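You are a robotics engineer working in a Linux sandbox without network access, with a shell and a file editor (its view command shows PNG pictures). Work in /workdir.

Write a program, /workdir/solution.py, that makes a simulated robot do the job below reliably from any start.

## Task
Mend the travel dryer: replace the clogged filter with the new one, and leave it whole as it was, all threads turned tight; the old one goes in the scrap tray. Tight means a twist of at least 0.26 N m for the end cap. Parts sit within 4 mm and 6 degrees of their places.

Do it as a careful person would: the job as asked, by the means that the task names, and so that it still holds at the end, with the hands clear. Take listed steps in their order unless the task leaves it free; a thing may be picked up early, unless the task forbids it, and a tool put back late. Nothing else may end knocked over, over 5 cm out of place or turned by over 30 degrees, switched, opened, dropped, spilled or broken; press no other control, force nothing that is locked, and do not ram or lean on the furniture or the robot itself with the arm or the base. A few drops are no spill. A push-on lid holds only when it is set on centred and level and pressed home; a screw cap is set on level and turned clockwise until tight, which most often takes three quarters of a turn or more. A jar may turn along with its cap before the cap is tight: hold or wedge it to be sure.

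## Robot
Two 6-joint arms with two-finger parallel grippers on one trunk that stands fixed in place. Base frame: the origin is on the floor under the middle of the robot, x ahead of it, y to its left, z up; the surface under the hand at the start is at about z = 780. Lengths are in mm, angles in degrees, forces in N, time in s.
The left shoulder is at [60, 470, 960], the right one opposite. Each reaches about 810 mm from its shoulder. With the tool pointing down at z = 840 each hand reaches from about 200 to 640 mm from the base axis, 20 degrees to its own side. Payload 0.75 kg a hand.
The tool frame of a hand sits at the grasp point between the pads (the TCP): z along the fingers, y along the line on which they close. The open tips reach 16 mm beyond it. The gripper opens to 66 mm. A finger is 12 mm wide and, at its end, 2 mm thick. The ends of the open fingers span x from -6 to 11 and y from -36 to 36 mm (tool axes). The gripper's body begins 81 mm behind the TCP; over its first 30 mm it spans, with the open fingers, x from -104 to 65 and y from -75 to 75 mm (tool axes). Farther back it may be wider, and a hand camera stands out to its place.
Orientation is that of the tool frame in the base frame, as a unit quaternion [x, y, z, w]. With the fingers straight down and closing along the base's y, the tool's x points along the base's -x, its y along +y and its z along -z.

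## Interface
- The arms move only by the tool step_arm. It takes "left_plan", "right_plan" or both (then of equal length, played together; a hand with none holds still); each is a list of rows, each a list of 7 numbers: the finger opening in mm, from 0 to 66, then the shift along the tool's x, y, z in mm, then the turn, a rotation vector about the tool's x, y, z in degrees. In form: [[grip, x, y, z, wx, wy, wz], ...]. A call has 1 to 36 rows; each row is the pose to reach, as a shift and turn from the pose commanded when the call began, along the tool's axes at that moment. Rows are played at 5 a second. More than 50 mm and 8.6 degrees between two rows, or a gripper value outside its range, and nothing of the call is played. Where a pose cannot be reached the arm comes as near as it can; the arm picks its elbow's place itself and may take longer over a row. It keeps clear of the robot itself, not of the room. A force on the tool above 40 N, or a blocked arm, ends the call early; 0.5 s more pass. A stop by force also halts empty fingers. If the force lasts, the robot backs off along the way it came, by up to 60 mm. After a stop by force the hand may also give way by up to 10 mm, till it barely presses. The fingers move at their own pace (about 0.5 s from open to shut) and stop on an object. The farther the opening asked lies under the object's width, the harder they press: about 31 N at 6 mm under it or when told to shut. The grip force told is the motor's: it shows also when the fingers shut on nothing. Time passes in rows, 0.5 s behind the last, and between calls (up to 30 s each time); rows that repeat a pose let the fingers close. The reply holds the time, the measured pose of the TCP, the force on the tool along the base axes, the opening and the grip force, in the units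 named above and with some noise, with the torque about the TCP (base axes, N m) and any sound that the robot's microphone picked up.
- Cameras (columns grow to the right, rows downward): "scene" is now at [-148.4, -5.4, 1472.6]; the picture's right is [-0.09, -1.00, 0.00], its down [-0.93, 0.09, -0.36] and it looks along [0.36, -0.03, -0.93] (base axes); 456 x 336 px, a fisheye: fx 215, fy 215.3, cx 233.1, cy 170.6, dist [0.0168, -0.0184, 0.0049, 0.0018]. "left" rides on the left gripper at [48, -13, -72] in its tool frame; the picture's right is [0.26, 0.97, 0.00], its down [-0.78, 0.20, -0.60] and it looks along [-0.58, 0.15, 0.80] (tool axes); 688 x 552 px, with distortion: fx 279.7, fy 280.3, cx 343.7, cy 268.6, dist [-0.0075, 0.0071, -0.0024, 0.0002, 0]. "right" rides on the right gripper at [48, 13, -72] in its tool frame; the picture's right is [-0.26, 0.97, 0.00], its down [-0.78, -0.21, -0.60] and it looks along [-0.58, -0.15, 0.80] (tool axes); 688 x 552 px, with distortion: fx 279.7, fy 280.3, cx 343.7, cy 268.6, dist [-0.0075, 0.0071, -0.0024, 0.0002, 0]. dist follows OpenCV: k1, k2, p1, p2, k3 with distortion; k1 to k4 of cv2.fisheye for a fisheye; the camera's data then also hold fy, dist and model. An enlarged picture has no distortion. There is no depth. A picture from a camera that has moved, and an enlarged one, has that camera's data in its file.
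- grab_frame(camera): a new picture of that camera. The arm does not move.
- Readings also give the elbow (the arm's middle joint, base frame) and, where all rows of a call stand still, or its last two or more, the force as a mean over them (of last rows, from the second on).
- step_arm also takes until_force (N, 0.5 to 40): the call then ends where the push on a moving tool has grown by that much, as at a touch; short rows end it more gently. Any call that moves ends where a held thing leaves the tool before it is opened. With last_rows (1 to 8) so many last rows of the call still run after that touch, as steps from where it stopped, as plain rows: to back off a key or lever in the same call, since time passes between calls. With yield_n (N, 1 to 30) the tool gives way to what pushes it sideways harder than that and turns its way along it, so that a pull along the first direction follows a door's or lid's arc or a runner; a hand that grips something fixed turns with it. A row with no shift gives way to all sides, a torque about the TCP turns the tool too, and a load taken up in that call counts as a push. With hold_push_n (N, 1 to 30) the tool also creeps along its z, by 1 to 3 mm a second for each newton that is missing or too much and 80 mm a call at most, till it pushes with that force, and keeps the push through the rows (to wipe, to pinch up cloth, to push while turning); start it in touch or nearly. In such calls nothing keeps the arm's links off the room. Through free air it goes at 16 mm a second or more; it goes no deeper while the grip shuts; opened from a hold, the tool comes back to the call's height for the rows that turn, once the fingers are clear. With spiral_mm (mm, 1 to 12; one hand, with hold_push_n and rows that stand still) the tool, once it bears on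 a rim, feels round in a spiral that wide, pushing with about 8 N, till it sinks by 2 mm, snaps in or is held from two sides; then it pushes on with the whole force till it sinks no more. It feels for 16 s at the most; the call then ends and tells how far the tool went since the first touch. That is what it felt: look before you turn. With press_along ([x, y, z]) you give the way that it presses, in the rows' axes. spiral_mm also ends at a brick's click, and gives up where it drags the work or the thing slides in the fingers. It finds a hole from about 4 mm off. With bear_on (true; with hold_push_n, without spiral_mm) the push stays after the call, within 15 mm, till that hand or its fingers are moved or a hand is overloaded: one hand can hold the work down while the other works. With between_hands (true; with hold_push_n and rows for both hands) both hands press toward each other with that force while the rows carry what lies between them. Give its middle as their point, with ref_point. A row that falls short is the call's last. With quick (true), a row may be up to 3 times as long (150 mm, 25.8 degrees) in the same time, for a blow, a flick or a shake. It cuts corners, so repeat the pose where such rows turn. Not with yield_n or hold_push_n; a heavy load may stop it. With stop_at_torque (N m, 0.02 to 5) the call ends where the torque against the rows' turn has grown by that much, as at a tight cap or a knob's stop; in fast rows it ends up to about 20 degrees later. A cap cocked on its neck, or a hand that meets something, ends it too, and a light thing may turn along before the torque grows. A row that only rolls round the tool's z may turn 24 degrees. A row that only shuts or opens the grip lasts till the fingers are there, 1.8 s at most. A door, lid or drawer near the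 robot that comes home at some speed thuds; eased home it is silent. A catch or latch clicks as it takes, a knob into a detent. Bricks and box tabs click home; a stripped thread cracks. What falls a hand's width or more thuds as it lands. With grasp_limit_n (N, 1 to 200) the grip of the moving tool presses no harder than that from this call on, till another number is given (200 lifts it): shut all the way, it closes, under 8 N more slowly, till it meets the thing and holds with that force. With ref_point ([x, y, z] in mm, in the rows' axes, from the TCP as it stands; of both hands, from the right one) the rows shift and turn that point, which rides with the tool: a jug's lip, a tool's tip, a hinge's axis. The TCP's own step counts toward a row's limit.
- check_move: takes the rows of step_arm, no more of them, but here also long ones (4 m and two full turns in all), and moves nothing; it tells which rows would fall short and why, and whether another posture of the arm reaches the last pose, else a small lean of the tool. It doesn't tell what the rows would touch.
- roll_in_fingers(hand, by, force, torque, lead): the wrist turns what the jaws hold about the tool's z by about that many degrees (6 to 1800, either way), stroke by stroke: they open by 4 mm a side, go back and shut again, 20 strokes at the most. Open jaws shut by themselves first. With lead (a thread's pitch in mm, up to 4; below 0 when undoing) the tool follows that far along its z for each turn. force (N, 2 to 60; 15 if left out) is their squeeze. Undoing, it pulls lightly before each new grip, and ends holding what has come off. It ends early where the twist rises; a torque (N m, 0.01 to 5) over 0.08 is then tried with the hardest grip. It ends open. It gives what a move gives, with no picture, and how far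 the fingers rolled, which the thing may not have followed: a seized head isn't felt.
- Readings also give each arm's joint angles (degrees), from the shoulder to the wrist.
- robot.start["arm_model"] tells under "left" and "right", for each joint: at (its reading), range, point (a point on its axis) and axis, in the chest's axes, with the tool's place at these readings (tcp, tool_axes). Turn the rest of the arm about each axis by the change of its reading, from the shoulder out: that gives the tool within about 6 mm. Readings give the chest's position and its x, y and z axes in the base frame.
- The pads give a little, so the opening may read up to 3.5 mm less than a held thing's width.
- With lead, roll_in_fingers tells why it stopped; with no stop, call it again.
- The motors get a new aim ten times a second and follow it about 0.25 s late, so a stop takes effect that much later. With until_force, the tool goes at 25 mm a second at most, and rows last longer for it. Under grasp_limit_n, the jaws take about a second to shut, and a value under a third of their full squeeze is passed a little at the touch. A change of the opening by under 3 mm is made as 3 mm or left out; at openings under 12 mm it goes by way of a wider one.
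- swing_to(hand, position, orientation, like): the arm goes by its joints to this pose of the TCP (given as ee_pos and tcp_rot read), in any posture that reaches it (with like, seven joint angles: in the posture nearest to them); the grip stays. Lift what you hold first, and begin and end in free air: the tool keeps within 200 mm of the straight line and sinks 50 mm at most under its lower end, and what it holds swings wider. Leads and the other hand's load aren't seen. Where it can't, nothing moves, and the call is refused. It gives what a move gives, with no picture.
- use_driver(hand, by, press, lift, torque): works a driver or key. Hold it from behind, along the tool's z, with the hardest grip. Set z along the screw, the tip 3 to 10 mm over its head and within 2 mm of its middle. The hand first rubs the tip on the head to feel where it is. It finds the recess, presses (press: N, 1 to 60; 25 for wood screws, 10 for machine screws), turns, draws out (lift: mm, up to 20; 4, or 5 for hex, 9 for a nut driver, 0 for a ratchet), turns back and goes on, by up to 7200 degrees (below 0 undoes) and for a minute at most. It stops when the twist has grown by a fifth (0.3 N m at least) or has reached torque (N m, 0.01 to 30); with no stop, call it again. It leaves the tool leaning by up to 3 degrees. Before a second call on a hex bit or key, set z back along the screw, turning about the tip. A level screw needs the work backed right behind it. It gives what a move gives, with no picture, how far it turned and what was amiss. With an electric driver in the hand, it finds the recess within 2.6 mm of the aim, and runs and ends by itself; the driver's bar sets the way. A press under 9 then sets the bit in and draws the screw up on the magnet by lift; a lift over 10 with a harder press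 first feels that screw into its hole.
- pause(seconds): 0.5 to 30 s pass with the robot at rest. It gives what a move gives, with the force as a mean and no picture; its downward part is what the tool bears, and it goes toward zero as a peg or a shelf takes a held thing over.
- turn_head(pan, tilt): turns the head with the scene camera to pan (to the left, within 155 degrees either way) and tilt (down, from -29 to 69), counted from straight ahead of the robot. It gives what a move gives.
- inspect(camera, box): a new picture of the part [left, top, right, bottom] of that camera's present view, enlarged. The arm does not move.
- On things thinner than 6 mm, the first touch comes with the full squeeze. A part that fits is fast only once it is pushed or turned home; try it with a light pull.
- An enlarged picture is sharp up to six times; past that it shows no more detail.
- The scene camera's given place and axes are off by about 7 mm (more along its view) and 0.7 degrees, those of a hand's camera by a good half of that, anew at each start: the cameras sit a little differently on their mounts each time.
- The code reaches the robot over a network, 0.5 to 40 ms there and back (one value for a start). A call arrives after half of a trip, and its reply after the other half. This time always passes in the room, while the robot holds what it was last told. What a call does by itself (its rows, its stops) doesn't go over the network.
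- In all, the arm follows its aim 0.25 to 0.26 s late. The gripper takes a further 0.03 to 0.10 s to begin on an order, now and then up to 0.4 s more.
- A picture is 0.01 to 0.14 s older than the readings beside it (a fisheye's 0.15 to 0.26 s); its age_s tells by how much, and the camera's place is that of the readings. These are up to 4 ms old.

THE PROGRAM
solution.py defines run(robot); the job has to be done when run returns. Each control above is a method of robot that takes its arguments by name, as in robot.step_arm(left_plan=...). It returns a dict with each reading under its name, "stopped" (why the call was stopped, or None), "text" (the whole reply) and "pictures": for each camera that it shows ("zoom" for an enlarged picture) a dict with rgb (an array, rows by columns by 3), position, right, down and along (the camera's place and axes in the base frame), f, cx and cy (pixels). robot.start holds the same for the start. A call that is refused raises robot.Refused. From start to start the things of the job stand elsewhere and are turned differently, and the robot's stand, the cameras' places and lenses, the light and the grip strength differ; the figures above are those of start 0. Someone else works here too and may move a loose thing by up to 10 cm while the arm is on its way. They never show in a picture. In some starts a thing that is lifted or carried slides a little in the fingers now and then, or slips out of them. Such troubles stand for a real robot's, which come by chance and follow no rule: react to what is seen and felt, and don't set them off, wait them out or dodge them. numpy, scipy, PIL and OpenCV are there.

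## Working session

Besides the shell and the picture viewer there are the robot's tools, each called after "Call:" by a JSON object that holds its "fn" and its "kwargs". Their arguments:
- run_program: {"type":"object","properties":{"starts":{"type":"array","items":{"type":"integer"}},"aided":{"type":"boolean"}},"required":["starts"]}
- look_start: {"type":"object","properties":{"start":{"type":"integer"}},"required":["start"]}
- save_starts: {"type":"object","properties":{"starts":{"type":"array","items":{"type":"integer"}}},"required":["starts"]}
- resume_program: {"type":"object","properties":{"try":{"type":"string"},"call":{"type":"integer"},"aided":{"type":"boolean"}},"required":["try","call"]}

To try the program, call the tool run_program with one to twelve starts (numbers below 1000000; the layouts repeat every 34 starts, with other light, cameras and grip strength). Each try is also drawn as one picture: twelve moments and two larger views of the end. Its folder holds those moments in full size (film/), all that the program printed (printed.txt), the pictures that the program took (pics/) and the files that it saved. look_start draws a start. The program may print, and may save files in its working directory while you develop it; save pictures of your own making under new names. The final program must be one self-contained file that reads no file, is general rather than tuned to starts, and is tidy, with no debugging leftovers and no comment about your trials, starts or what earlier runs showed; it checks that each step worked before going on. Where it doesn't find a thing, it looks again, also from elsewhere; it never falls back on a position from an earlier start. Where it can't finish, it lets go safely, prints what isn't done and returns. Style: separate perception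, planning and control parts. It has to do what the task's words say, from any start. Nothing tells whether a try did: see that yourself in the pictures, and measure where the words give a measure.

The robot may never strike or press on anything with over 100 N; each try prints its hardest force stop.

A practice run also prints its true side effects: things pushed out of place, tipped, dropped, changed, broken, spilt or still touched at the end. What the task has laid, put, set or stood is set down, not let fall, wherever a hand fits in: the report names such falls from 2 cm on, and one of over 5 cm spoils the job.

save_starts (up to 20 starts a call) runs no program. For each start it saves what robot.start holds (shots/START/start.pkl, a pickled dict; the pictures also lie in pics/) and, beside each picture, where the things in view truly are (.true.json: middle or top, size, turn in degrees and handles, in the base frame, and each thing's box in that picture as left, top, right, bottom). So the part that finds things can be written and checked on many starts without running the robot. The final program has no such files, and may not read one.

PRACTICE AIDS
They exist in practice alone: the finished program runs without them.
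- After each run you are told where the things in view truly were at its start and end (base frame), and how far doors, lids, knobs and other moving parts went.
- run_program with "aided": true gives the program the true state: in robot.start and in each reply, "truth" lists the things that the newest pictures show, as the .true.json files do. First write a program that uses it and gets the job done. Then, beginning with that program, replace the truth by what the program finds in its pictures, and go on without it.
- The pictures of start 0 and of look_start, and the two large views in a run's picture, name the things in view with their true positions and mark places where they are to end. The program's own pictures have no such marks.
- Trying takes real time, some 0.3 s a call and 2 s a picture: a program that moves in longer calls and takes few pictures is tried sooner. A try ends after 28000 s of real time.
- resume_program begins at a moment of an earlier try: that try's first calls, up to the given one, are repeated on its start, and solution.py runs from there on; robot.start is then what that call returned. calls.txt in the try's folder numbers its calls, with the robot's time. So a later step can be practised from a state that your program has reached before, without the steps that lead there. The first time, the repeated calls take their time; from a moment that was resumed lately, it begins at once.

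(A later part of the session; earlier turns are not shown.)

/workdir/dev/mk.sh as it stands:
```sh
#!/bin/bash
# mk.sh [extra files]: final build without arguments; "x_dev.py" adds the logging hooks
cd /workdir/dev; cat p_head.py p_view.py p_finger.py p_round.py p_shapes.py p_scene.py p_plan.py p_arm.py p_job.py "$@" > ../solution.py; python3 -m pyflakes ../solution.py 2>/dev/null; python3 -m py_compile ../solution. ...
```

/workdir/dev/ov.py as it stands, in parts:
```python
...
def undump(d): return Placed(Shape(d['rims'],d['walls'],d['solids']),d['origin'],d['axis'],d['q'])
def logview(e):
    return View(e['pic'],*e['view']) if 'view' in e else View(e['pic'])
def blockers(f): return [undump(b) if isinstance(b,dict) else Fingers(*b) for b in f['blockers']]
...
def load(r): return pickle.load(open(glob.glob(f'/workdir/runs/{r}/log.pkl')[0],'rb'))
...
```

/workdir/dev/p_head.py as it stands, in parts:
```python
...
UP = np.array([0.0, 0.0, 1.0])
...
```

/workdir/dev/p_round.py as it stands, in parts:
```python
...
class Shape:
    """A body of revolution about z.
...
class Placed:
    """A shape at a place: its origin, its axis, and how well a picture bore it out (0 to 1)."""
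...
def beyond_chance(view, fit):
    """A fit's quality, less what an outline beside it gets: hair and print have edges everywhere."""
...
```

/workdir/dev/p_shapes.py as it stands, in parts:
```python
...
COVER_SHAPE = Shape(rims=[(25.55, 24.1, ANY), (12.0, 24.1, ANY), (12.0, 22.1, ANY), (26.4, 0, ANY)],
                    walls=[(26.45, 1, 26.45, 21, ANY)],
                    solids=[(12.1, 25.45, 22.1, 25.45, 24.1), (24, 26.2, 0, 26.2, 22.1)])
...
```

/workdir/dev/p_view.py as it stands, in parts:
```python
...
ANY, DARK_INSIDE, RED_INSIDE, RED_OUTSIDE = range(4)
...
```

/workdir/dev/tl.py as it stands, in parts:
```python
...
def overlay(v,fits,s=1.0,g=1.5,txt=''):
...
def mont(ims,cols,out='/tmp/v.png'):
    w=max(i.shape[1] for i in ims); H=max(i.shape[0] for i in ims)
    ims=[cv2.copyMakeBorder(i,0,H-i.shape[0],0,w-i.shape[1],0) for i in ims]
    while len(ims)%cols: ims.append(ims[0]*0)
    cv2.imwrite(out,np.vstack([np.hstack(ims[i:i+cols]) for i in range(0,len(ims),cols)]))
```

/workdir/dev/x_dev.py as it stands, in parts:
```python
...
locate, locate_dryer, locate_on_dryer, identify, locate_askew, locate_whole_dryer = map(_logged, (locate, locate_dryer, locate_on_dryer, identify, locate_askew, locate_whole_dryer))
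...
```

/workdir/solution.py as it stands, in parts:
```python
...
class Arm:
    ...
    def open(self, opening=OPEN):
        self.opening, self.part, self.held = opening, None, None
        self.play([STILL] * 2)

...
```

Call:
{"fn": "run_program", "kwargs": {"starts": [314,315,316,317,318,319,320,321,322,323,324,325], "aided": true}}

```text
start 314: the program ran to its end; ended at 510 s after 367 calls; force stops 0; side effects: none; picture: runs/061_start314/film.png
truly, at the start (base frame, mm): dryer stand middle [414.0, 105.0, 838.0], turned -123.0 degrees; cordless travel dryer middle [403.0, 88.0, 872.0], turned -123.0 degrees; new filter middle [348.0, 291.0, 799.0], turned -68.0 degrees; mesh cover middle [435.0, 139.0, 932.0], turned -123.0 degrees; end cap middle [435.0, 139.0, 952.0], turned -123.0 degrees; scrap tray top [322.0, -95.0, 784.0], turned -96.0 degrees; scrap tray middle [322.0, -95.0, 793.0], turned -96.0 degrees; filter board middle [348.0, 291.0, 784.0], turned -68.0 degrees; dryer leaflet middle [634.0, 19.0, 913.0], turned -95.0 degrees
truly, at the end (base frame, mm): dryer stand middle [414.0, 105.0, 838.0], turned -123.0 degrees; cordless travel dryer middle [402.0, 88.0, 872.0], turned -123.0 degrees; mesh cover middle [435.0, 138.0, 932.0], turned -137.0 degrees; end cap middle [435.0, 138.0, 952.0], turned -124.0 degrees; clogged filter middle [321.0, -92.0, 795.0], turned -85.0 degrees; scrap tray top [322.0, -95.0, 784.0], turned -96.0 degrees; filter board middle [348.0, 291.0, 784.0], turned -68.0 degrees; tail comb middle [245.0, -520.0, 759.0], turned -82.0 degrees; hairbrush middle [574.0, 390.0, 796.0], turned 1.0 degrees; scrap tray middle [322.0, -95.0, 793.0], turned -96.0 degrees; hairbrush middle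 [563.0, 536.0, 796.0], turned 9.0 degrees; hair clump middle [646.0, 392.0, 814.0]; sideboard top drawer middle [392.0, 502.0, 640.0], slid to 0.0 (shut 0.0, open 400.0); hair clump middle [635.0, 548.0, 816.0]
truly, parts that move: sideboard top drawer slides from 0 (shut) to 400 (open) mm: 0 at the start, 0 to 0 on the way, 0 at the end
The dryer is mended.

start 315: the program ran to its end; ended at 574 s after 409 calls; force stops 0; side effects: none; picture: runs/061_start315/film.png
truly, at the start (base frame, mm): dryer stand middle [470.0, 97.0, 838.0], turned -79.0 degrees; cordless travel dryer middle [474.0, 77.0, 872.0], turned -79.0 degrees; new filter middle [457.0, 280.0, 799.0], turned -88.0 degrees; mesh cover middle [463.0, 137.0, 932.0], turned -79.0 degrees; end cap middle [463.0, 137.0, 952.0], turned -79.0 degrees; scrap tray top [451.0, -100.0, 784.0], turned -86.0 degrees; scrap tray middle [451.0, -100.0, 793.0], turned -86.0 degrees; filter board middle [457.0, 280.0, 784.0], turned -88.0 degrees
truly, at the end (base frame, mm): dryer stand middle [470.0, 97.0, 838.0], turned -79.0 degrees; cordless travel dryer middle [474.0, 76.0, 872.0], turned -79.0 degrees; mesh cover middle [462.0, 135.0, 932.0], turned -111.0 degrees; end cap middle [463.0, 136.0, 952.0], turned -90.0 degrees; clogged filter middle [447.0, -99.0, 795.0], turned -69.0 degrees; scrap tray top [451.0, -100.0, 784.0], turned -86.0 degrees; filter board middle [457.0, 280.0, 784.0], turned -88.0 degrees; tail comb middle [395.0, -520.0, 759.0], turned -82.0 degrees; scrap tray middle [451.0, -100.0, 793.0], turned -86.0 degrees
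truly, parts that move: sideboard top drawer slides from 0 (shut) to 400 (open) mm: 0 at the start, 0 to 0 on the way, 0 at the end; sideboard middle drawer slides from 0 (shut) to 400 (open) mm: 0 at the start, 0 to 0 on the way, 0 at the end; sideboard right door turns from 0 (shut) to 88 (open) degrees: 0 at the start, 0 to 0 on the way, 0 at the end
Trouble: the left arm was stopped: stopped in row 6 (left hand): the held thing left the tool; the commanded pose is now the measured one.
The dryer is mended.

start 316: the program ran to its end; ended at 640 s after 430 calls; force stops 0; side effects: none; picture: runs/061_start316/film.png
truly, at the start (base frame, mm): dryer stand middle [422.0, -11.0, 838.0], turned -73.0 degrees; cordless travel dryer middle [428.0, -31.0, 872.0], turned -73.0 degrees; new filter middle [407.0, 188.0, 799.0], turned -125.0 degrees; mesh cover middle [410.0, 27.0, 932.0], turned -73.0 degrees; end cap middle [410.0, 27.0, 952.0], turned -73.0 degrees; scrap tray top [394.0, -233.0, 784.0], turned -109.0 degrees; filter board middle [407.0, 188.0, 784.0], turned -125.0 degrees; scrap tray middle [394.0, -233.0, 793.0], turned -109.0 degrees
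truly, at the end (base frame, mm): dryer stand middle [422.0, -12.0, 838.0], turned -73.0 degrees; cordless travel dryer middle [428.0, -32.0, 872.0], turned -73.0 degrees; mesh cover middle [409.0, 25.0, 932.0], turned -73.0 degrees; end cap middle [410.0, 26.0, 952.0], turned -50.0 degrees; clogged filter middle [391.0, -232.0, 795.0], turned -107.0 degrees; scrap tray top [393.0, -235.0, 784.0], turned -109.0 degrees; scrap tray middle [393.0, -235.0, 793.0], turned -109.0 degrees; filter board middle [407.0, 188.0, 784.0], turned -125.0 degrees; tail comb middle [345.0, -620.0, 759.0], turned -82.0 degrees
truly, parts that move: sideboard top drawer slides from 0 (shut) to 400 (open) mm: 0 at the start, 0 to 0 on the way, 0 at the end; sideboard middle drawer slides from 0 (shut) to 400 (open) mm: 0 at the start, 0 to 0 on the way, 0 at the end; sideboard right door turns from 0 (shut) to 88 (open) degrees: 0 at the start, 0 to 0 on the way, 0 at the end
The dryer is mended.

start 317: the program ran to its end; ended at 537 s after 370 calls; force stops 0; side effects: none; picture: runs/061_start317/film.png
truly, at the start (base frame, mm): dryer stand middle [336.0, -66.0, 838.0], turned -97.0 degrees; cordless travel dryer middle [333.0, -87.0, 872.0], turned -97.0 degrees; new filter middle [306.0, 132.0, 799.0], turned -105.0 degrees; mesh cover middle [340.0, -27.0, 932.0], turned -97.0 degrees; end cap middle [340.0, -27.0, 952.0], turned -97.0 degrees; scrap tray top [320.0, -295.0, 784.0], turned -91.0 degrees; filter board middle [306.0, 132.0, 784.0], turned -105.0 degrees; scrap tray middle [320.0, -295.0, 793.0], turned -91.0 degrees; dryer leaflet middle [633.0, -95.0, 913.0], turned -73.0 degrees
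truly, at the end (base frame, mm): dryer stand middle [336.0, -66.0, 838.0], turned -97.0 degrees; cordless travel dryer middle [333.0, -87.0, 872.0], turned -97.0 degrees; new filter middle [341.0, -27.0, 931.0], turned -102.0 degrees; mesh cover middle [341.0, -28.0, 932.0], turned -95.0 degrees; end cap middle [340.0, -27.0, 952.0], turned -101.0 degrees; clogged filter middle [321.0, -295.0, 795.0], turned -121.0 degrees; scrap tray top [320.0, -295.0, 784.0], turned -91.0 degrees; scrap tray middle [320.0, -295.0, 793.0], turned -91.0 degrees; filter board middle [306.0, 132.0, 784.0], turned -105.0 degrees; hairbrush middle [563.0, 386.0, 796.0], turned 9.0 degrees; hair clump middle [635.0, 398.0, 816.0]; tail comb middle [245.0, -670.0, 759.0], turned -82.0 degrees; hairbrush middle [574.0, 240.0, 796.0], turned 1.0 degrees
The dryer is mended.

start 318: the program ran to its end; ended at 518 s after 373 calls; force stops 0; side effects: none; picture: runs/061_start318/film.png
truly, at the start (base frame, mm): dryer stand middle [412.0, 166.0, 838.0], turned -109.0 degrees; cordless travel dryer middle [405.0, 146.0, 872.0], turned -109.0 degrees; new filter middle [436.0, 336.0, 799.0], turned -90.0 degrees; mesh cover middle [425.0, 204.0, 932.0], turned -109.0 degrees; end cap middle [425.0, 204.0, 952.0], turned -109.0 degrees; scrap tray top [453.0, -42.0, 784.0], turned -90.0 degrees; scrap tray middle [453.0, -42.0, 793.0], turned -90.0 degrees; filter board middle [436.0, 336.0, 784.0], turned -90.0 degrees
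truly, at the end (base frame, mm): dryer stand middle [412.0, 166.0, 838.0], turned -109.0 degrees; cordless travel dryer middle [405.0, 146.0, 872.0], turned -109.0 degrees; mesh cover middle [423.0, 204.0, 932.0], turned -106.0 degrees; end cap middle [424.0, 203.0, 952.0], turned -109.0 degrees; clogged filter middle [452.0, -43.0, 795.0], turned -92.0 degrees; scrap tray top [453.0, -42.0, 784.0], turned -90.0 degrees; filter board middle [436.0, 336.0, 784.0], turned -90.0 degrees; tail comb middle [345.0, -470.0, 759.0], turned -82.0 degrees
truly, parts that move: sideboard top drawer slides from 0 (shut) to 400 (open) mm: 0 at the start, 0 to 0 on the way, 0 at the end; sideboard middle drawer slides from 0 (shut) to 400 (open) mm: 0 at the start, 0 to 0 on the way, 0 at the end; sideboard right door turns from 0 (shut) to 88 (open) degrees: 0 at the start, 0 to 0 on the way, 0 at the end
The dryer is mended.

start 319: the program ran to its end; ended at 517 s after 364 calls; force stops 0; side effects: none; picture: runs/061_start319/film.png
truly, at the start (base frame, mm): dryer stand middle [362.0, -13.0, 838.0], turned -81.0 degrees; cordless travel dryer middle [365.0, -33.0, 872.0], turned -81.0 degrees; new filter middle [323.0, 192.0, 799.0], turned -93.0 degrees; mesh cover middle [356.0, 26.0, 932.0], turned -81.0 degrees; end cap middle [356.0, 26.0, 952.0], turned -81.0 degrees; scrap tray top [311.0, -232.0, 784.0], turned -120.0 degrees; filter board middle [323.0, 192.0, 784.0], turned -93.0 degrees; scrap tray middle [311.0, -232.0, 793.0], turned -120.0 degrees; dryer leaflet middle [619.0, -33.0, 913.0], turned -69.0 degrees
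truly, at the end (base frame, mm): dryer stand middle [362.0, -13.0, 838.0], turned -81.0 degrees; cordless travel dryer middle [365.0, -34.0, 872.0], turned -81.0 degrees; new filter middle [356.0, 25.0, 931.0], turned -88.0 degrees; mesh cover middle [356.0, 25.0, 932.0], turned -111.0 degrees; end cap middle [356.0, 26.0, 952.0], turned -85.0 degrees; clogged filter middle [313.0, -232.0, 795.0], turned -128.0 degrees; scrap tray top [311.0, -232.0, 784.0], turned -120.0 degrees; scrap tray middle [311.0, -232.0, 793.0], turned -120.0 degrees; filter board middle [323.0, 192.0, 784.0], turned -93.0 degrees; tail comb middle [245.0, -620.0, 759.0], turned -82.0 degrees; hairbrush middle [563.0, 436.0, 796.0], turned 9.0 degrees; hair clump middle [635.0, 448.0, 816.0]; hairbrush middle [574.0, 290.0, 796.0], turned 1.0 degrees; hair clump middle [646.0, 292.0, 814.0]
The dryer is mended.

start 320: the program ran to its end; ended at 547 s after 386 calls; force stops 0; side effects: none; picture: runs/061_start320/film.png
truly, at the start (base frame, mm): dryer stand middle [401.0, 8.0, 838.0], turned -59.0 degrees; cordless travel dryer middle [412.0, -9.0, 872.0], turned -59.0 degrees; new filter middle [344.0, 181.0, 799.0], turned -94.0 degrees; mesh cover middle [380.0, 42.0, 932.0], turned -59.0 degrees; end cap middle [380.0, 42.0, 952.0], turned -59.0 degrees; scrap tray top [372.0, -239.0, 784.0], turned -99.0 degrees; filter board middle [344.0, 181.0, 784.0], turned -94.0 degrees; scrap tray middle [372.0, -239.0, 793.0], turned -99.0 degrees; dryer leaflet middle [667.0, -53.0, 913.0], turned -94.0 degrees
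truly, at the end (base frame, mm): dryer stand middle [401.0, 8.0, 838.0], turned -59.0 degrees; cordless travel dryer middle [412.0, -9.0, 872.0], turned -59.0 degrees; new filter middle [381.0, 43.0, 931.0], turned -126.0 degrees; mesh cover middle [382.0, 44.0, 932.0], turned -38.0 degrees; end cap middle [381.0, 43.0, 952.0], turned -64.0 degrees; clogged filter middle [371.0, -240.0, 795.0], turned -91.0 degrees; scrap tray top [372.0, -239.0, 784.0], turned -99.0 degrees; scrap tray middle [372.0, -239.0, 793.0], turned -99.0 degrees; filter board middle [344.0, 181.0, 784.0], turned -94.0 degrees; tail comb middle [295.0, -620.0, 759.0], turned -82.0 degrees; hairbrush middle [613.0, 436.0, 796.0], turned 9.0 degrees; sideboard top drawer middle [442.0, 403.0, 640.0], slid to 0.0 (shut 0.0, open 400.0)
truly, parts that move: sideboard top drawer slides from 0 (shut) to 400 (open) mm: 0 at the start, 0 to 0 on the way, 0 at the end; sideboard right door turns from 0 (shut) to 88 (open) degrees: 0 at the start, 0 to 0 on the way, 0 at the end
The dryer is mended.

start 321: the program ran to its end; ended at 527 s after 379 calls; force stops 0; side effects: none; picture: runs/061_start321/film.png
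truly, at the start (base frame, mm): dryer stand middle [368.0, 101.0, 838.0], turned -78.0 degrees; cordless travel dryer middle [373.0, 81.0, 872.0], turned -78.0 degrees; new filter middle [313.0, 276.0, 799.0], turned -75.0 degrees; mesh cover middle [360.0, 140.0, 932.0], turned -78.0 degrees; end cap middle [360.0, 140.0, 952.0], turned -78.0 degrees; scrap tray top [317.0, -114.0, 784.0], turned -79.0 degrees; scrap tray middle [317.0, -114.0, 793.0], turned -79.0 degrees; filter board middle [313.0, 276.0, 784.0], turned -75.0 degrees
truly, at the end (base frame, mm): dryer stand middle [368.0, 101.0, 838.0], turned -78.0 degrees; cordless travel dryer middle [372.0, 81.0, 872.0], turned -78.0 degrees; mesh cover middle [361.0, 139.0, 932.0], turned -76.0 degrees; end cap middle [360.0, 140.0, 952.0], turned -83.0 degrees; clogged filter middle [318.0, -116.0, 795.0], turned -73.0 degrees; scrap tray top [317.0, -114.0, 784.0], turned -79.0 degrees; filter board middle [313.0, 276.0, 784.0], turned -75.0 degrees; tail comb middle [245.0, -520.0, 759.0], turned -82.0 degrees; scrap tray middle [317.0, -114.0, 793.0], turned -79.0 degrees; hairbrush middle [574.0, 390.0, 796.0], turned 1.0 degrees; hairbrush middle [563.0, 536.0, 796.0], turned 9.0 degrees; hair clump middle [646.0, 392.0, 814.0]; sideboard top drawer middle [392.0, 502.0, 640.0], slid to 0.0 (shut 0.0, open 400.0); hair clump middle [635.0, 548.0, 816.0]
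truly, parts that move: sideboard top drawer slides from 0 (shut) to 400 (open) mm: 0 at the start, 0 to 0 on the way, 0 at the end
The dryer is mended.

start 322: the program ran to its end; ended at 2775 s after 1593 calls; force stops 0; side effects: none; picture: runs/061_start322/film.png
truly, at the start (base frame, mm): dryer stand middle [416.0, 32.0, 838.0], turned -80.0 degrees; cordless travel dryer middle [420.0, 12.0, 872.0], turned -80.0 degrees; new filter middle [373.0, 201.0, 799.0], turned -95.0 degrees; mesh cover middle [409.0, 71.0, 932.0], turned -80.0 degrees; end cap middle [409.0, 71.0, 952.0], turned -80.0 degrees; scrap tray top [344.0, -196.0, 784.0], turned -111.0 degrees; filter board middle [373.0, 201.0, 784.0], turned -95.0 degrees; scrap tray middle [344.0, -196.0, 793.0], turned -111.0 degrees; dryer leaflet middle [676.0, 25.0, 913.0], turned -94.0 degrees
truly, at the end (base frame, mm): dryer stand middle [416.0, 32.0, 838.0], turned -80.0 degrees; cordless travel dryer middle [421.0, 12.0, 872.0], turned -80.0 degrees; mesh cover middle [410.0, 72.0, 954.0], turned 176.0 degrees; end cap middle [316.0, 329.0, 788.0], turned -56.0 degrees; clogged filter middle [340.0, -195.0, 795.0], turned -125.0 degrees; scrap tray top [344.0, -196.0, 784.0], turned -111.0 degrees; scrap tray middle [344.0, -196.0, 793.0], turned -111.0 degrees; filter board middle [373.0, 201.0, 784.0], turned -95.0 degrees; tail comb middle [295.0, -570.0, 759.0], turned -82.0 degrees; sideboard top drawer middle [442.0, 452.0, 640.0], slid to 0.0 (shut 0.0, open 400.0)
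truly, parts that move: sideboard top drawer slides from 0 (shut) to 400 (open) mm: 0 at the start, 0 to 0 on the way, 0 at the end; sideboard right door turns from 0 (shut) to 88 (open) degrees: 0 at the start, 0 to 0 on the way, 0 at the end
Trouble: the left arm was stopped: stopped in row 8 (left hand): the held thing left the tool; the commanded pose is now the measured one.
Trouble: the mesh cover has slipped out.
Trouble: the mesh cover isn't found.
Trouble: the mesh cover isn't found.
Trouble: the mesh cover isn't found.
Trouble: the mesh cover isn't found.
Trouble: the mesh cover isn't found.
Trouble: the mesh cover isn't found.
Trouble: the mesh cover isn't found.
Trouble: the mesh cover isn't found.
Trouble: the mesh cover isn't found.
Trouble: the mesh cover isn't found.
Not done: the mesh cover isn't fitted; the end cap isn't fitted; the end cap isn't tight.

start 323: the program ran to its end; ended at 562 s after 391 calls; force stops 0; side effects: none; picture: runs/061_start323/film.png
truly, at the start (base frame, mm): dryer stand middle [315.0, 21.0, 838.0], turned -96.0 degrees; cordless travel dryer middle [313.0, 0.0, 872.0], turned -96.0 degrees; new filter middle [337.0, 229.0, 799.0], turned -62.0 degrees; mesh cover middle [319.0, 61.0, 932.0], turned -96.0 degrees; end cap middle [319.0, 61.0, 952.0], turned -96.0 degrees; scrap tray top [311.0, -206.0, 784.0], turned -82.0 degrees; filter board middle [337.0, 229.0, 784.0], turned -62.0 degrees; scrap tray middle [311.0, -206.0, 793.0], turned -82.0 degrees; dryer leaflet middle [640.0, 12.0, 913.0], turned -85.0 degrees; hairbrush middle [574.0, 340.0, 796.0], turned 1.0 degrees
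truly, at the end (base frame, mm): dryer stand middle [315.0, 21.0, 838.0], turned -96.0 degrees; cordless travel dryer middle [312.0, 0.0, 872.0], turned -96.0 degrees; mesh cover middle [320.0, 59.0, 932.0], turned -99.0 degrees; end cap middle [319.0, 60.0, 952.0], turned -99.0 degrees; clogged filter middle [312.0, -209.0, 795.0], turned -114.0 degrees; scrap tray top [311.0, -206.0, 784.0], turned -82.0 degrees; filter board middle [337.0, 229.0, 784.0], turned -62.0 degrees; scrap tray middle [311.0, -206.0, 793.0], turned -82.0 degrees; tail comb middle [245.0, -570.0, 759.0], turned -82.0 degrees; hairbrush middle [563.0, 486.0, 796.0], turned 9.0 degrees; hairbrush middle [574.0, 340.0, 796.0], turned 1.0 degrees; hair clump middle [635.0, 498.0, 816.0]; hair clump middle [646.0, 342.0, 814.0]
The dryer is mended.

start 324: the program ran to its end; ended at 597 s after 427 calls; force stops 0; side effects: none; picture: runs/061_start324/film.png
truly, at the start (base frame, mm): dryer stand middle [406.0, 71.0, 838.0], turned -95.0 degrees; cordless travel dryer middle [405.0, 51.0, 872.0], turned -95.0 degrees; new filter middle [329.0, 252.0, 799.0], turned -123.0 degrees; mesh cover middle [410.0, 111.0, 932.0], turned -95.0 degrees; end cap middle [410.0, 111.0, 952.0], turned -95.0 degrees; scrap tray top [307.0, -123.0, 784.0], turned -90.0 degrees; scrap tray middle [307.0, -123.0, 793.0], turned -90.0 degrees; filter board middle [329.0, 252.0, 784.0], turned -123.0 degrees; dryer leaflet middle [634.0, 17.0, 913.0], turned -98.0 degrees; hairbrush middle [574.0, 390.0, 796.0], turned 1.0 degrees
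truly, at the end (base frame, mm): dryer stand middle [406.0, 71.0, 838.0], turned -95.0 degrees; cordless travel dryer middle [404.0, 50.0, 872.0], turned -95.0 degrees; mesh cover middle [410.0, 111.0, 932.0], turned -100.0 degrees; end cap middle [409.0, 110.0, 952.0], turned -92.0 degrees; clogged filter middle [309.0, -128.0, 795.0], turned -116.0 degrees; scrap tray top [307.0, -123.0, 784.0], turned -90.0 degrees; filter board middle [329.0, 252.0, 784.0], turned -123.0 degrees; tail comb middle [245.0, -520.0, 759.0], turned -82.0 degrees; scrap tray middle [307.0, -123.0, 793.0], turned -90.0 degrees; hairbrush middle [574.0, 390.0, 796.0], turned 1.0 degrees; hairbrush middle [563.0, 536.0, 796.0], turned 9.0 degrees; hair clump middle [646.0, 392.0, 814.0]; sideboard top drawer middle [392.0, 502.0, 640.0], slid to 0.0 (shut 0.0, open 400.0)
truly, parts that move: sideboard top drawer slides from 0 (shut) to 400 (open) mm: 0 at the start, 0 to 0 on the way, 0 at the end
Trouble: the left arm was stopped: stopped in row 8 (left hand): the held thing left the tool; the commanded pose is now the measured one.
The dryer is mended.

start 325: the program ran to its end; ended at 592 s after 400 calls; force stops 0; side effects: none; picture: runs/061_start325/film.png
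truly, at the start (base frame, mm): dryer stand middle [407.0, 12.0, 838.0], turned -114.0 degrees; cordless travel dryer middle [398.0, -6.0, 872.0], turned -114.0 degrees; new filter middle [379.0, 206.0, 799.0], turned -83.0 degrees; mesh cover middle [423.0, 49.0, 932.0], turned -114.0 degrees; end cap middle [423.0, 49.0, 952.0], turned -114.0 degrees; scrap tray top [380.0, -192.0, 784.0], turned -101.0 degrees; filter board middle [379.0, 206.0, 784.0], turned -83.0 degrees; scrap tray middle [380.0, -192.0, 793.0], turned -101.0 degrees
truly, at the end (base frame, mm): dryer stand middle [407.0, 12.0, 838.0], turned -115.0 degrees; cordless travel dryer middle [398.0, -6.0, 872.0], turned -115.0 degrees; mesh cover middle [423.0, 48.0, 932.0], turned -111.0 degrees; end cap middle [424.0, 49.0, 952.0], turned -99.0 degrees; clogged filter middle [377.0, -186.0, 795.0], turned -82.0 degrees; scrap tray top [380.0, -192.0, 784.0], turned -101.0 degrees; filter board middle [379.0, 206.0, 784.0], turned -83.0 degrees; scrap tray middle [380.0, -192.0, 793.0], turned -101.0 degrees; tail comb middle [295.0, -570.0, 759.0], turned -82.0 degrees
truly, parts that move: sideboard top drawer slides from 0 (shut) to 400 (open) mm: 0 at the start, 0 to 0 on the way, 0 at the end; sideboard right door turns from 0 (shut) to 88 (open) degrees: 0 at the start, 0 to 0 on the way, 0 at the end
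The dryer is mended.
```

```bash
cd /workdir; python3 dev/sum.py '061_*' | grep -v "isn't found" | grep -v '^061' | cut -c1-260; grep -B10 -A75 'left the tool' runs/061_start322/dev.txt | cut -c1-190 | sed -n 1,82p;  grep -B10 -A8 'left the tool' runs/061_start315/dev.txt runs/061_start324/dev.txt -h | grep -E '> |RAISED|!' | cut -c1-120
```

```text
       99 ! heard: thud stopped in row 6 (left hand): the held thing left the tool
       99 RAISED hover Trouble('the left arm was stopped: stopped in row 6 (left hand): the held thing left the tool') cap[434,413,788]/-54/0 cov[462,136,932]/-79/0 new[457,280,799]/-88/0 dry[475,77,872]/-78/0
      124 ! stopped in row 8 (left hand): the held thing left the tool
      124 RAISED hover Trouble('the left arm was stopped: stopped in row 8 (left hand): the held thing left the tool') cap[316,329,788]/-56/0 cov[271,-22,792]/158/180 old[409,71,931]/-79/0 new[373,201,799]/-95/0 dry[421,12,872]/-79/0
      274 RAISED held_over_dryer Trouble('the mesh cover has slipped out') cap[316,329,788]/-56/0 cov[408,74,956]/175/179 old[340,-195,795]/-125/0 new[409,72,931]/-122/0 dry[421,12,872]/-79/0
      248 ! heard: thud stopped in row 8 (left hand): the held thing left the tool
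      248 RAISED bring Trouble('the left arm was stopped: stopped in row 8 (left hand): the held thing left the tool') cap[304,389,788]/-60/0 cov[473,308,796]/-73/2 old[309,-128,795]/-116/0 new[409,111,931]/-122/0 dry[405,50,872]/-94/0
101  #19 see_on q0.68 [409.9  72.1 915.7] d [-0.4 -0.9 -0.8] tilt [0.2 0.2] tool [15.  -0.3 47.3] [-0.1 20.7]
108  creep True err [-0.4 -0.1 -1. ] 0.1 l t168 [407.5  74.3 939.2] F [0.5, -0.1, 0.9] M [0.05, 0.01, -0.01] w 65.9 0.0 sw-0
109  grip 15.0 l t170 [406.9  74.9 937. ] F [-1.3, 1.2, 3.2] M [-0.09, 0.09, -0.04] w 52.7 13.1 sw-0 cap[316,329,788]/-56/0 cov[4
109  > lift left
120   creep True err [ 0.2 -0.4  0.3] 0.1 l t180 [407.1  74.5 976.1] F [-0.4, -0.3, -3.6] M [-0.1, -0.08, -0.02] w 52.7 13.6 sw-0
122   #20 see_held q0.76 [409.5  71.3 989.8] d [ 0.  -0.1  0.4] tilt [-0.1 -0.1] tool [ 3.2 -0.1 21. ] [ 0.  19.7]
122  < lift  cap[316,329,788]/-56/0 cov[408,71,1006]/-79/0 old[409,71,931]/-79/0 new[373,201,799]/-95/0 dry[421,12,872]/-79/0
122 < take left 
122 > park left
122  > hover left [299.6 -67.5 780. ]
124   ! stopped in row 8 (left hand): the held thing left the tool; the commanded pose is now the measured one
124   RAISED hover Trouble('the left arm was stopped: stopped in row 8 (left hand): the held thing left the tool; the commanded pose is now the measured one') cap[316,329,788]/-56/0 cov[271,
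125 > survey
133 < survey  cap[316,329,788]/-56/0 cov[271,-22,792]/158/180 old[409,71,931]/-79/0 new[373,201,799]/-95/0 dry[421,12,872]/-79/0
133 > search mesh cover
133  > search_table mesh cover [301.2 -63.6 845.2]
136   #25 search_table q0.48 [275.7 -20.8 769.9] d [ 22.4   2.8 -14.1] tilt [-0.2  0.6] tool [-30.   21.7 125.2] [1.2 0.8]
136  < search_table True 
136 < search  cap[316,329,788]/-56/0 cov[271,-22,792]/158/180 old[409,71,931]/-79/0 new[373,201,799]/-95/0 dry[421,12,872]/-79/0
136 > scrap_filter
136  in_tray False 283 [344.0, -196.0, 793.0] [409.0, 71.0, 931.0]
136  > take clogged filter Stance(side='right', lean=30, swivel=0.0)
142   #26 sizeup_dryer q0.59 [412.4  66.8 914.9] d [ 2.  -6.2 -5.1] tilt [-2.9 -2.6] tool [ 14.1  -4.8 113.9] [ 3.8 31.6]
142   tilt [ 3.8 -1.   0. ]
145   #27 sizeup_dryer q0.61 [407.6  72.  915.8] d [-0.  -0.2 -4.2] tilt [-0.2  0.1] tool [  9.8  -0.  115.4] [ 0.1 30.8]
145   tilt [ 3.8 -1.3  0. ]
145   #27 see_on q0.79 [407.4  72.  915.9] d [-0.2 -0.   0.1] tilt [-0.2  0.3] tool [ 10.4   0.2 115.3] [-0.1 31.1]
149   creep True err [ 1.3 -1.1 -1.1] 0.5 r t241 [406.7  67.4 961.7] F [2.9, 4.9, 1.2] M [-0.06, 0.09, 0.01] w 65.9 0.0 sw-0
150   #28 see_dryer q0.55 [410.4  69.7 916.2] d [ 2.5 -2.6  0.2] tilt [0.2 0.3] tool [19.1 -1.6 41.5] [-0.6 29.7]
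150   #28 see_on q0.73 [409.9  69.8 916.1] d [-0.4  0.1 -0.1] tilt [0.1 0.3] tool [19.3 -1.2 41.5] [-0.7 29.7]
155   creep True err [-1.1  0.2 -1.7] 0.3 r t246 [406.5  66.2 937.2] F [3.2, 5.0, 0.9] M [-0.13, 0.0, 0.0] w 65.9 0.0 sw0
156   grip 15.0 r t248 [406.6  65.2 936.6] F [1.3, 3.0, 1.0] M [0.07, -0.07, 0.0] w 43.5 13.0 sw0 cap[316,329,788]/-56/0 cov[2
156   > lift right
164    creep True err [ 1.1  0.8 -0.1] 0.4 r t256 [407.7  66.  973.9] F [4.2, 7.6, 0.6] M [0.0, 0.03, -0.01] w 43.5 12.9 sw0
166    #29 see_held q0.92 [410.1  69.6 990.1] d [ 0.4  0.1 -1.8] tilt [-1.7  1.3] tool [ 5.8 -0.3 22.4] [ 0.  32.3]
166   < lift  cap[316,329,788]/-56/0 cov[271,-22,792]/158/180 old[409,71,1005]/-82/2 new[373,201,799]/-95/0 dry[421,12,872]/-79/0
166  < take right 
166  > hover right [ 342.7 -205.   784. ]
169   #30 see_held q0.93 [ 343.7 -205.9  830. ] d [-0.7 -0.1 -3.3] tilt [-0.1  2.9] tool [ 8.2 -0.3 24.7] [ 0.  35.7]
169  < hover Stance(side='right', lean=32.34094348033729, swivel=-30) 
170  #31 follow_tray [ 342.7 -205.   784. ] [ 342.7 -196.   784. ]
170  > set_down right Stance(side='right', lean=32.34094348033729, swivel=-30) [ 342.7 -196.   784. ]
172    ! stopped in row 9 (right hand): the force on the tool changed by as much as was asked; the commanded pose now lies on the row's line, as far along as the tool got
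173    ! stopped in row 4 (right hand): the force on the tool changed by as much as was asked; the commanded pose now lies on the row's line, as far along as the tool got
173   touch_down 50.0 4.0 r t268 [ 338.  -196.2  809.5] F [1.0, 0.6, 2.6] M [0.11, -0.09, 0.08] w 43.5 13.2 sw-31 
177   #32 see_part q0.88 [ 344.4 -195.7  784.3] d [-1.5 -1.2 -0.4] tilt [-0.3  0.2] tool [31.6  2.5 63.7] [-0.4 35.5]
177  < set_down  cap[316,329,788]/-56/0 cov[271,-22,792]/158/180 old[340,-195,795]/-125/0 new[373,201,799]/-95/0 dry[421,12,872]/-79/0
177  > survey
185  < survey  cap[316,329,788]/-56/0 cov[271,-22,792]/158/180 old[340,-195,795]/-125/0 new[373,201,799]/-95/0 dry[421,12,872]/-79/0
185  in_tray True 9 [344.0, -196.0, 793.0] [340.0, -195.0, 795.0]
185 > fit new filter
185  > bring new filter Stance(side='left', lean=20, swivel=15)
188   #37 sizeup_dryer q0.63 [410.3  72.5 916.6] d [-0.2  2.9 -3.4] tilt [0.1 0.1] tool [ -3.1   1.7 114.8] [ 0.4 21.1]
188   tilt [-1.3 -1.2  0. ]
188   > take new filter Stance(side='left', lean=20, swivel=15)
191    #38 see_part q0.74 [374.4 202.1 785.3] d [-0.5 -2.9  0.3] tilt [-0.4 -0.1] tool [31.9 -2.4 84.1] [-0.2 20.3]
196    creep True err [-1.  -0.2  0. ] 0.4 l t300 [370.6 203.3 832.8] F [0.6, -0.4, 1.5] M [0.08, 0.04, -0.01] w 65.9 0.1 sw15
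197    #39 see_part q0.68 [374.5 202.2 785.8] d [0.1 0.2 0.5] tilt [-0.4 -0. ] tool [12.4  0.6 45.5] [ 0.5 20. ]
202    creep True err [ 0.5 -0.2  0.1] 0.2 l t305 [372.2 203.5 809.4] F [0.5, -1.3, 1.8] M [0.04, 0.07, 0.05] w 65.9 0.0 sw15
203    grip 15.0 l t307 [371.7 204.6 808.4] F [1.0, 0.3, 2.0] M [0.08, 0.1, 0.02] w 44.0 13.2 sw15 cap[316,329,788]/-56/0 cov[2
203    > lift left
206     #40 see_held q0.80 [376.  203.  821.9] d [-0.1 -0.1  0.4] tilt [-0.1 -0.3] tool [ 4.3 -0.1 22.1] [ 0.2 19.7]
206    < lift  cap[316,329,788]/-56/0 cov[271,-22,792]/158/180 old[340,-195,795]/-125/0 new[374,201,835]/-95/0 dry[421,12,872]/-79/0
206   < take left 
210    #41 see_held q0.79 [ 412.6   71.2 1004.6] d [ 0.1  0.2 -0.2] tilt [-0.4 -0.6] tool [ 4.4  0.1 22.2] [ 0.2 19.8]
210    #41 see_dryer q0.59 [410.6  72.5 916.8] d [0.1 0.1 0.1] tilt [0.1 0.1] tool [ 37.3  -1.2 103.7] [ 0.4 20.6]
210   over [ 2.3 87.8] cap[316,329,788]/-56/0 cov[2
214   creep True err [-0.  -0.3  0.3] 0.4 l t318 [408.3  74.6 986.9] F [1.5, -1.1, 1.1] M [0.12, 0.05, 0.02] w 44.0 12.5 sw0
215    #42 see_held q0.77 [410.5  71.9 964.7] d [-0.  -0.3  0.2] tilt [-0.3  0.2] tool [ 4.2 -0.2 22.1] [ 0.4 19.5]
215    #42 see_dryer q0.65 [410.3  72.8 917.4] d [-0.3  0.4  0.7] tilt [0.  0.1] tool [20.8  0.3 66.4] [ 0.1 19.7]
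215   over [ 1.  47.3] cap[316,329,788]/-56/0 cov[2
220   creep True err [-0.1  0.3 -0.3] 0.2 l t324 [408.   75.8 972.1] F [1.3, -1.2, 2.0] M [0.1, 0.11, 0.04] w 44.0 12.9 sw0
226   creep True err [0.2 0.  0.5] 0.2 l t329 [408.3  75.5 942.4] F [0.8, -0.9, 2.8] M [0.06, 0.03, 0.0] w 44.0 13.9 sw-0
227    ! stopped in row 5 (left hand): the force on the tool changed by as much as was asked; the commanded pose now lies on the row's line, as far along as the tool got
228    ! stopped in row 6 (left hand): the force on the tool changed by as much as was asked; the commanded pose now lies on the row's line, as far along as the tool got
228   touch_down 25.0 4.0 l t333 [408.7  75.7 938.1] F [-1.4, 0.4, 2.1] M [-0.15, -0.16, -0.04] w 43.5 12.5 sw-0 
229    #43 see_held q0.72 [411.   73.6 916.2] d [-0.1  0.6  0.3] tilt [0.1 0.2] tool [ 4.5  0.2 21.6] [ 0.5 19.9]
229    #43 see_dryer q0.59 [410.4  73.6 916.3] d [ 0.   0.8 -0.4] tilt [-0.   0.2] tool [ 4.8 -0.2 21.4] [ 0.6 19.8]
229   over [ 0.5 -0.1] cap[316,329,788]/-56/0 cov[2
229  < bring left cap[316,329,788]/-56/0 cov[271,-22,792]/158/180 old[340,-195,795]/-125/0 new[410,72,931]/-121/0 dry[420,12,872]/-80/0
232  #44 see_dryer q0.58 [410.4  72.9 916.9] d [-0.1 -0.8  0.2] tilt [-0.   0.1] tool [12.3 -0.8 59.3] [ 0.6 17.6]
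232  #44 see_on q0.70 [410.8  73.2 916.5] d [ 0.4  0.3 -0.5] tilt [0.1 0. ] tool [12.5 -0.3 59.8] [ 0.5 17.6]
 87  > comes_off left
 94  > lift left
 96  > park left
 96   > hover left [414.3 422.5 780. ]
 99    ! heard: thud stopped in row 6 (left hand): the held thing left the tool; the commanded pose is now the measured 
 99    RAISED hover Trouble('the left arm was stopped: stopped in row 6 (left hand): the held thing left the tool; the c
100 > survey
108 > search end cap
108  > search_table end cap [418.  421.2 861.2]
111 > take mesh cover Stance(side='left', lean=20, swivel=0)
227   > take mesh cover Stance(side='left', lean=20, swivel=0)
244    > lift left
248   ! heard: thud stopped in row 8 (left hand): the held thing left the tool; the commanded pose is now the measured o
248   RAISED bring Trouble('the left arm was stopped: stopped in row 8 (left hand): the held thing left the tool; the co
249 > survey
257 > search mesh cover
257  > search_table mesh cover [ 462.3  293.9 1036.8]
260 > fit mesh cover
```

```bash
cd /workdir
dev/mk.sh; cp solution.py dev/final_061.py; mkdir -p dev/v061; cp dev/p_*.py dev/v061/; cat dev/tl.py | head -30; python3 dev/ov.py 060_start300 0.75 3 26 27 061_start322:25 ; python3 - <<'EOF'
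import pickle
s=pickle.load(open('/workdir/shots/0/start.pkl','rb'))
for j in s['arm_model']['left']['joints'] if 'joints' in s['arm_model']['left'] else s['arm_model']['left']: print(j)
EOF
```

```text
"""dev helpers: load perception modules, logs, overlays"""
import pickle,glob,sys,time
for f in ('p_head','p_view','p_finger','p_round','p_shapes','p_scene'):
    exec(open(f'/workdir/dev/{f}.py').read())
np.set_printoptions(precision=2,suppress=True,linewidth=170)
def toolpose(r,h): return np.array(r[h+'_ee_pos']),Rotation.from_quat(r[h+'_tcp_rot']).as_matrix()
def toolview(pic,r,h,mount=None):
    p,R=toolpose(r,h); ax=picture_axes(pic)@R
    if mount is None: return View(pic,R.T@(pic['position']-p),ax)
    return View(pic,mount[0],ax@mount[1])
def mount_of(pic,r,h):
    v=toolview(pic,r,h);a=v.axes.copy();p=v.position.copy();q=calibrate_mount(v,r[h+'_grip_width'])
    return (v.position,a.T@v.axes),q,v.position-p
def overlay(v,fits,s=1.0,g=1.5,txt=''):
    im=(255*(v.rgb[...,::-1]/255)**(1/g)).astype(np.uint8); im=cv2.resize(im,None,fx=s,fy=s,interpolation=cv2.INTER_CUBIC if s>1 else cv2.INTER_AREA)
    for k,f in enumerate(fits):
        P,u,n,c=f.edges(v)
        if not len(P): continue
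        o,ct=find_edges(v,u,n,c,2)
        for x,oo,cc in zip(u,o,ct):
            cv2.circle(im,tuple(np.round(((x+.5)*s-.5)*16).astype(int)),14,(0,255,0) if abs(oo)<1 and cc>.04 else (255,0,255),-1,cv2.LINE_AA,4)
    cv2.putText(im,txt,(3,14),0,.45,(0,255,255),1)
    return im
def mont(ims,cols,out='/tmp/v.png'):
    w=max(i.shape[1] for i in ims); H=max(i.shape[0] for i in ims)
    ims=[cv2.copyMakeBorder(i,0,H-i.shape[0],0,w-i.shape[1],0) for i in ims]
    while len(ims)%cols: ims.append(ims[0]*0)
    cv2.imwrite(out,np.vstack([np.hstack(ims[i:i+cols]) for i in range(0,len(ims),cols)]))
at
range
point
axis
slides
tcp
tool_axes
```

View /tmp/v.png

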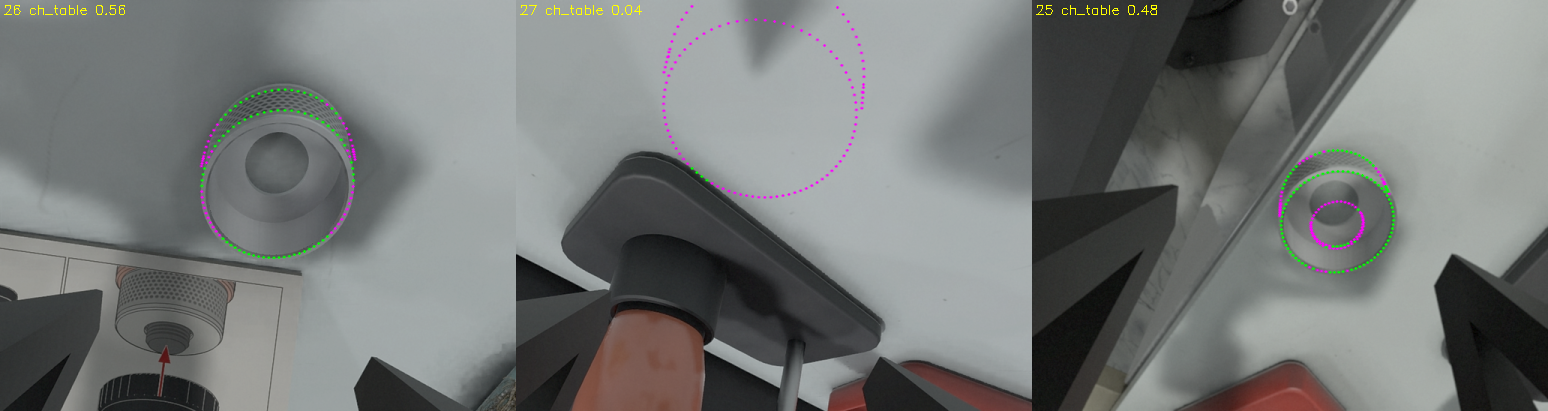

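```bash
cd /workdir; cat > dev/t26.py <<'EOF'
import sys; sys.argv=sys.argv[:1]
exec(open('/workdir/dev/ov.py').read())
s=pickle.load(open('/workdir/shots/0/start.pkl','rb'));print(s['arm_model']['left']['range'],s['arm_model']['left']['at'])
ims=[]
for run,k in (('060_start300',26),('061_start322',25)):
    e=load(run)[k];v=logview(e);f=e['fits'][0];v.blockers=blockers(f);g=undump(f['guess'])
    for r in (23.8,24.1,24.4,24.7,25.0):
        sh=Shape(COVER_SHAPE.rims+[(r,0,ANY),(r,22.1,ANY)],COVER_SHAPE.walls,COVER_SHAPE.solids[:1]+[(r+.1,26.2,0,26.2,22.1)])
        fit=locate(v,Placed(sh,g.origin+24*UP,-UP),(35,15,8));print(run,r,'%.2f %.2f'%(fit.quality,beyond_chance(v,fit)),fit.origin,fit.axis)
        if r==24.4: ims.append(overlay(v,[fit],s=1.1))
mont(ims,2)
EOF
python3 dev/t26.py; cat dev/p_view.py | sed -n 1,124p | grep -n "def \|ANY"
```

```text
[[-175.0, 175.0], [-104.0, 70.0], [0.0, 0.0], [2.0, 178.0], [-175.0, 175.0], [-105.0, 126.0], [-175.0, 175.0]] [60.87, 19.76, 0.01, 57.94, 0.03, 103.16, 60.6]
060_start300 23.8 0.71 0.52 [512.69 235.21 802.79] [ 0.01  0.01 -1.  ]
060_start300 24.1 0.62 0.44 [512.34 235.48 803.53] [ 0.   -0.01 -1.  ]
060_start300 24.4 0.64 0.47 [512.24 235.15 803.91] [ 0.  0. -1.]
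060_start300 24.7 0.74 0.54 [512.97 235.19 802.96] [-0.01  0.01 -1.  ]
060_start300 25.0 0.61 0.41 [512.9  235.2  803.03] [-0.03  0.   -1.  ]
061_start322 23.8 0.66 0.51 [274.23 -19.05 798.06] [ 0. -0. -1.]
061_start322 24.1 0.60 0.48 [274.15 -18.81 797.35] [ 0.01 -0.01 -1.  ]
061_start322 24.4 0.58 0.41 [273.86 -18.63 799.22] [ 0. -0. -1.]
061_start322 24.7 0.65 0.47 [274.01 -18.92 798.89] [ 0.  0. -1.]
061_start322 25.0 0.63 0.46 [274.35 -19.28 797.97] [-0.    0.01 -1.  ]
10:    def __init__(self, picture, position=None, axes=None):
24:    def project(self, points):
41:    def rays(self, pixels):
50:    def contains(self, pixels, margin=3):
53:    def shows(self, points):
60:    def normals(self, points, tangents, outwards):
69:    def jacobian(self, points, normals, pivot):
77:def picture_axes(picture):
81:def sample(image, pixels):
89:ANY, DARK_INSIDE, RED_INSIDE, RED_OUTSIDE = range(4)
92:def edge_response(cue, grey_step, red_step):
94:    return signed + (cue == ANY) * np.sqrt(grey_step ** 2 + 0.5 * red_step ** 2)
97:def find_edges(view, pixels, normals, cues, reach):
116:def robust_step(jacobian, offsets, weights, scale, prior_weight, prior_pull):
```

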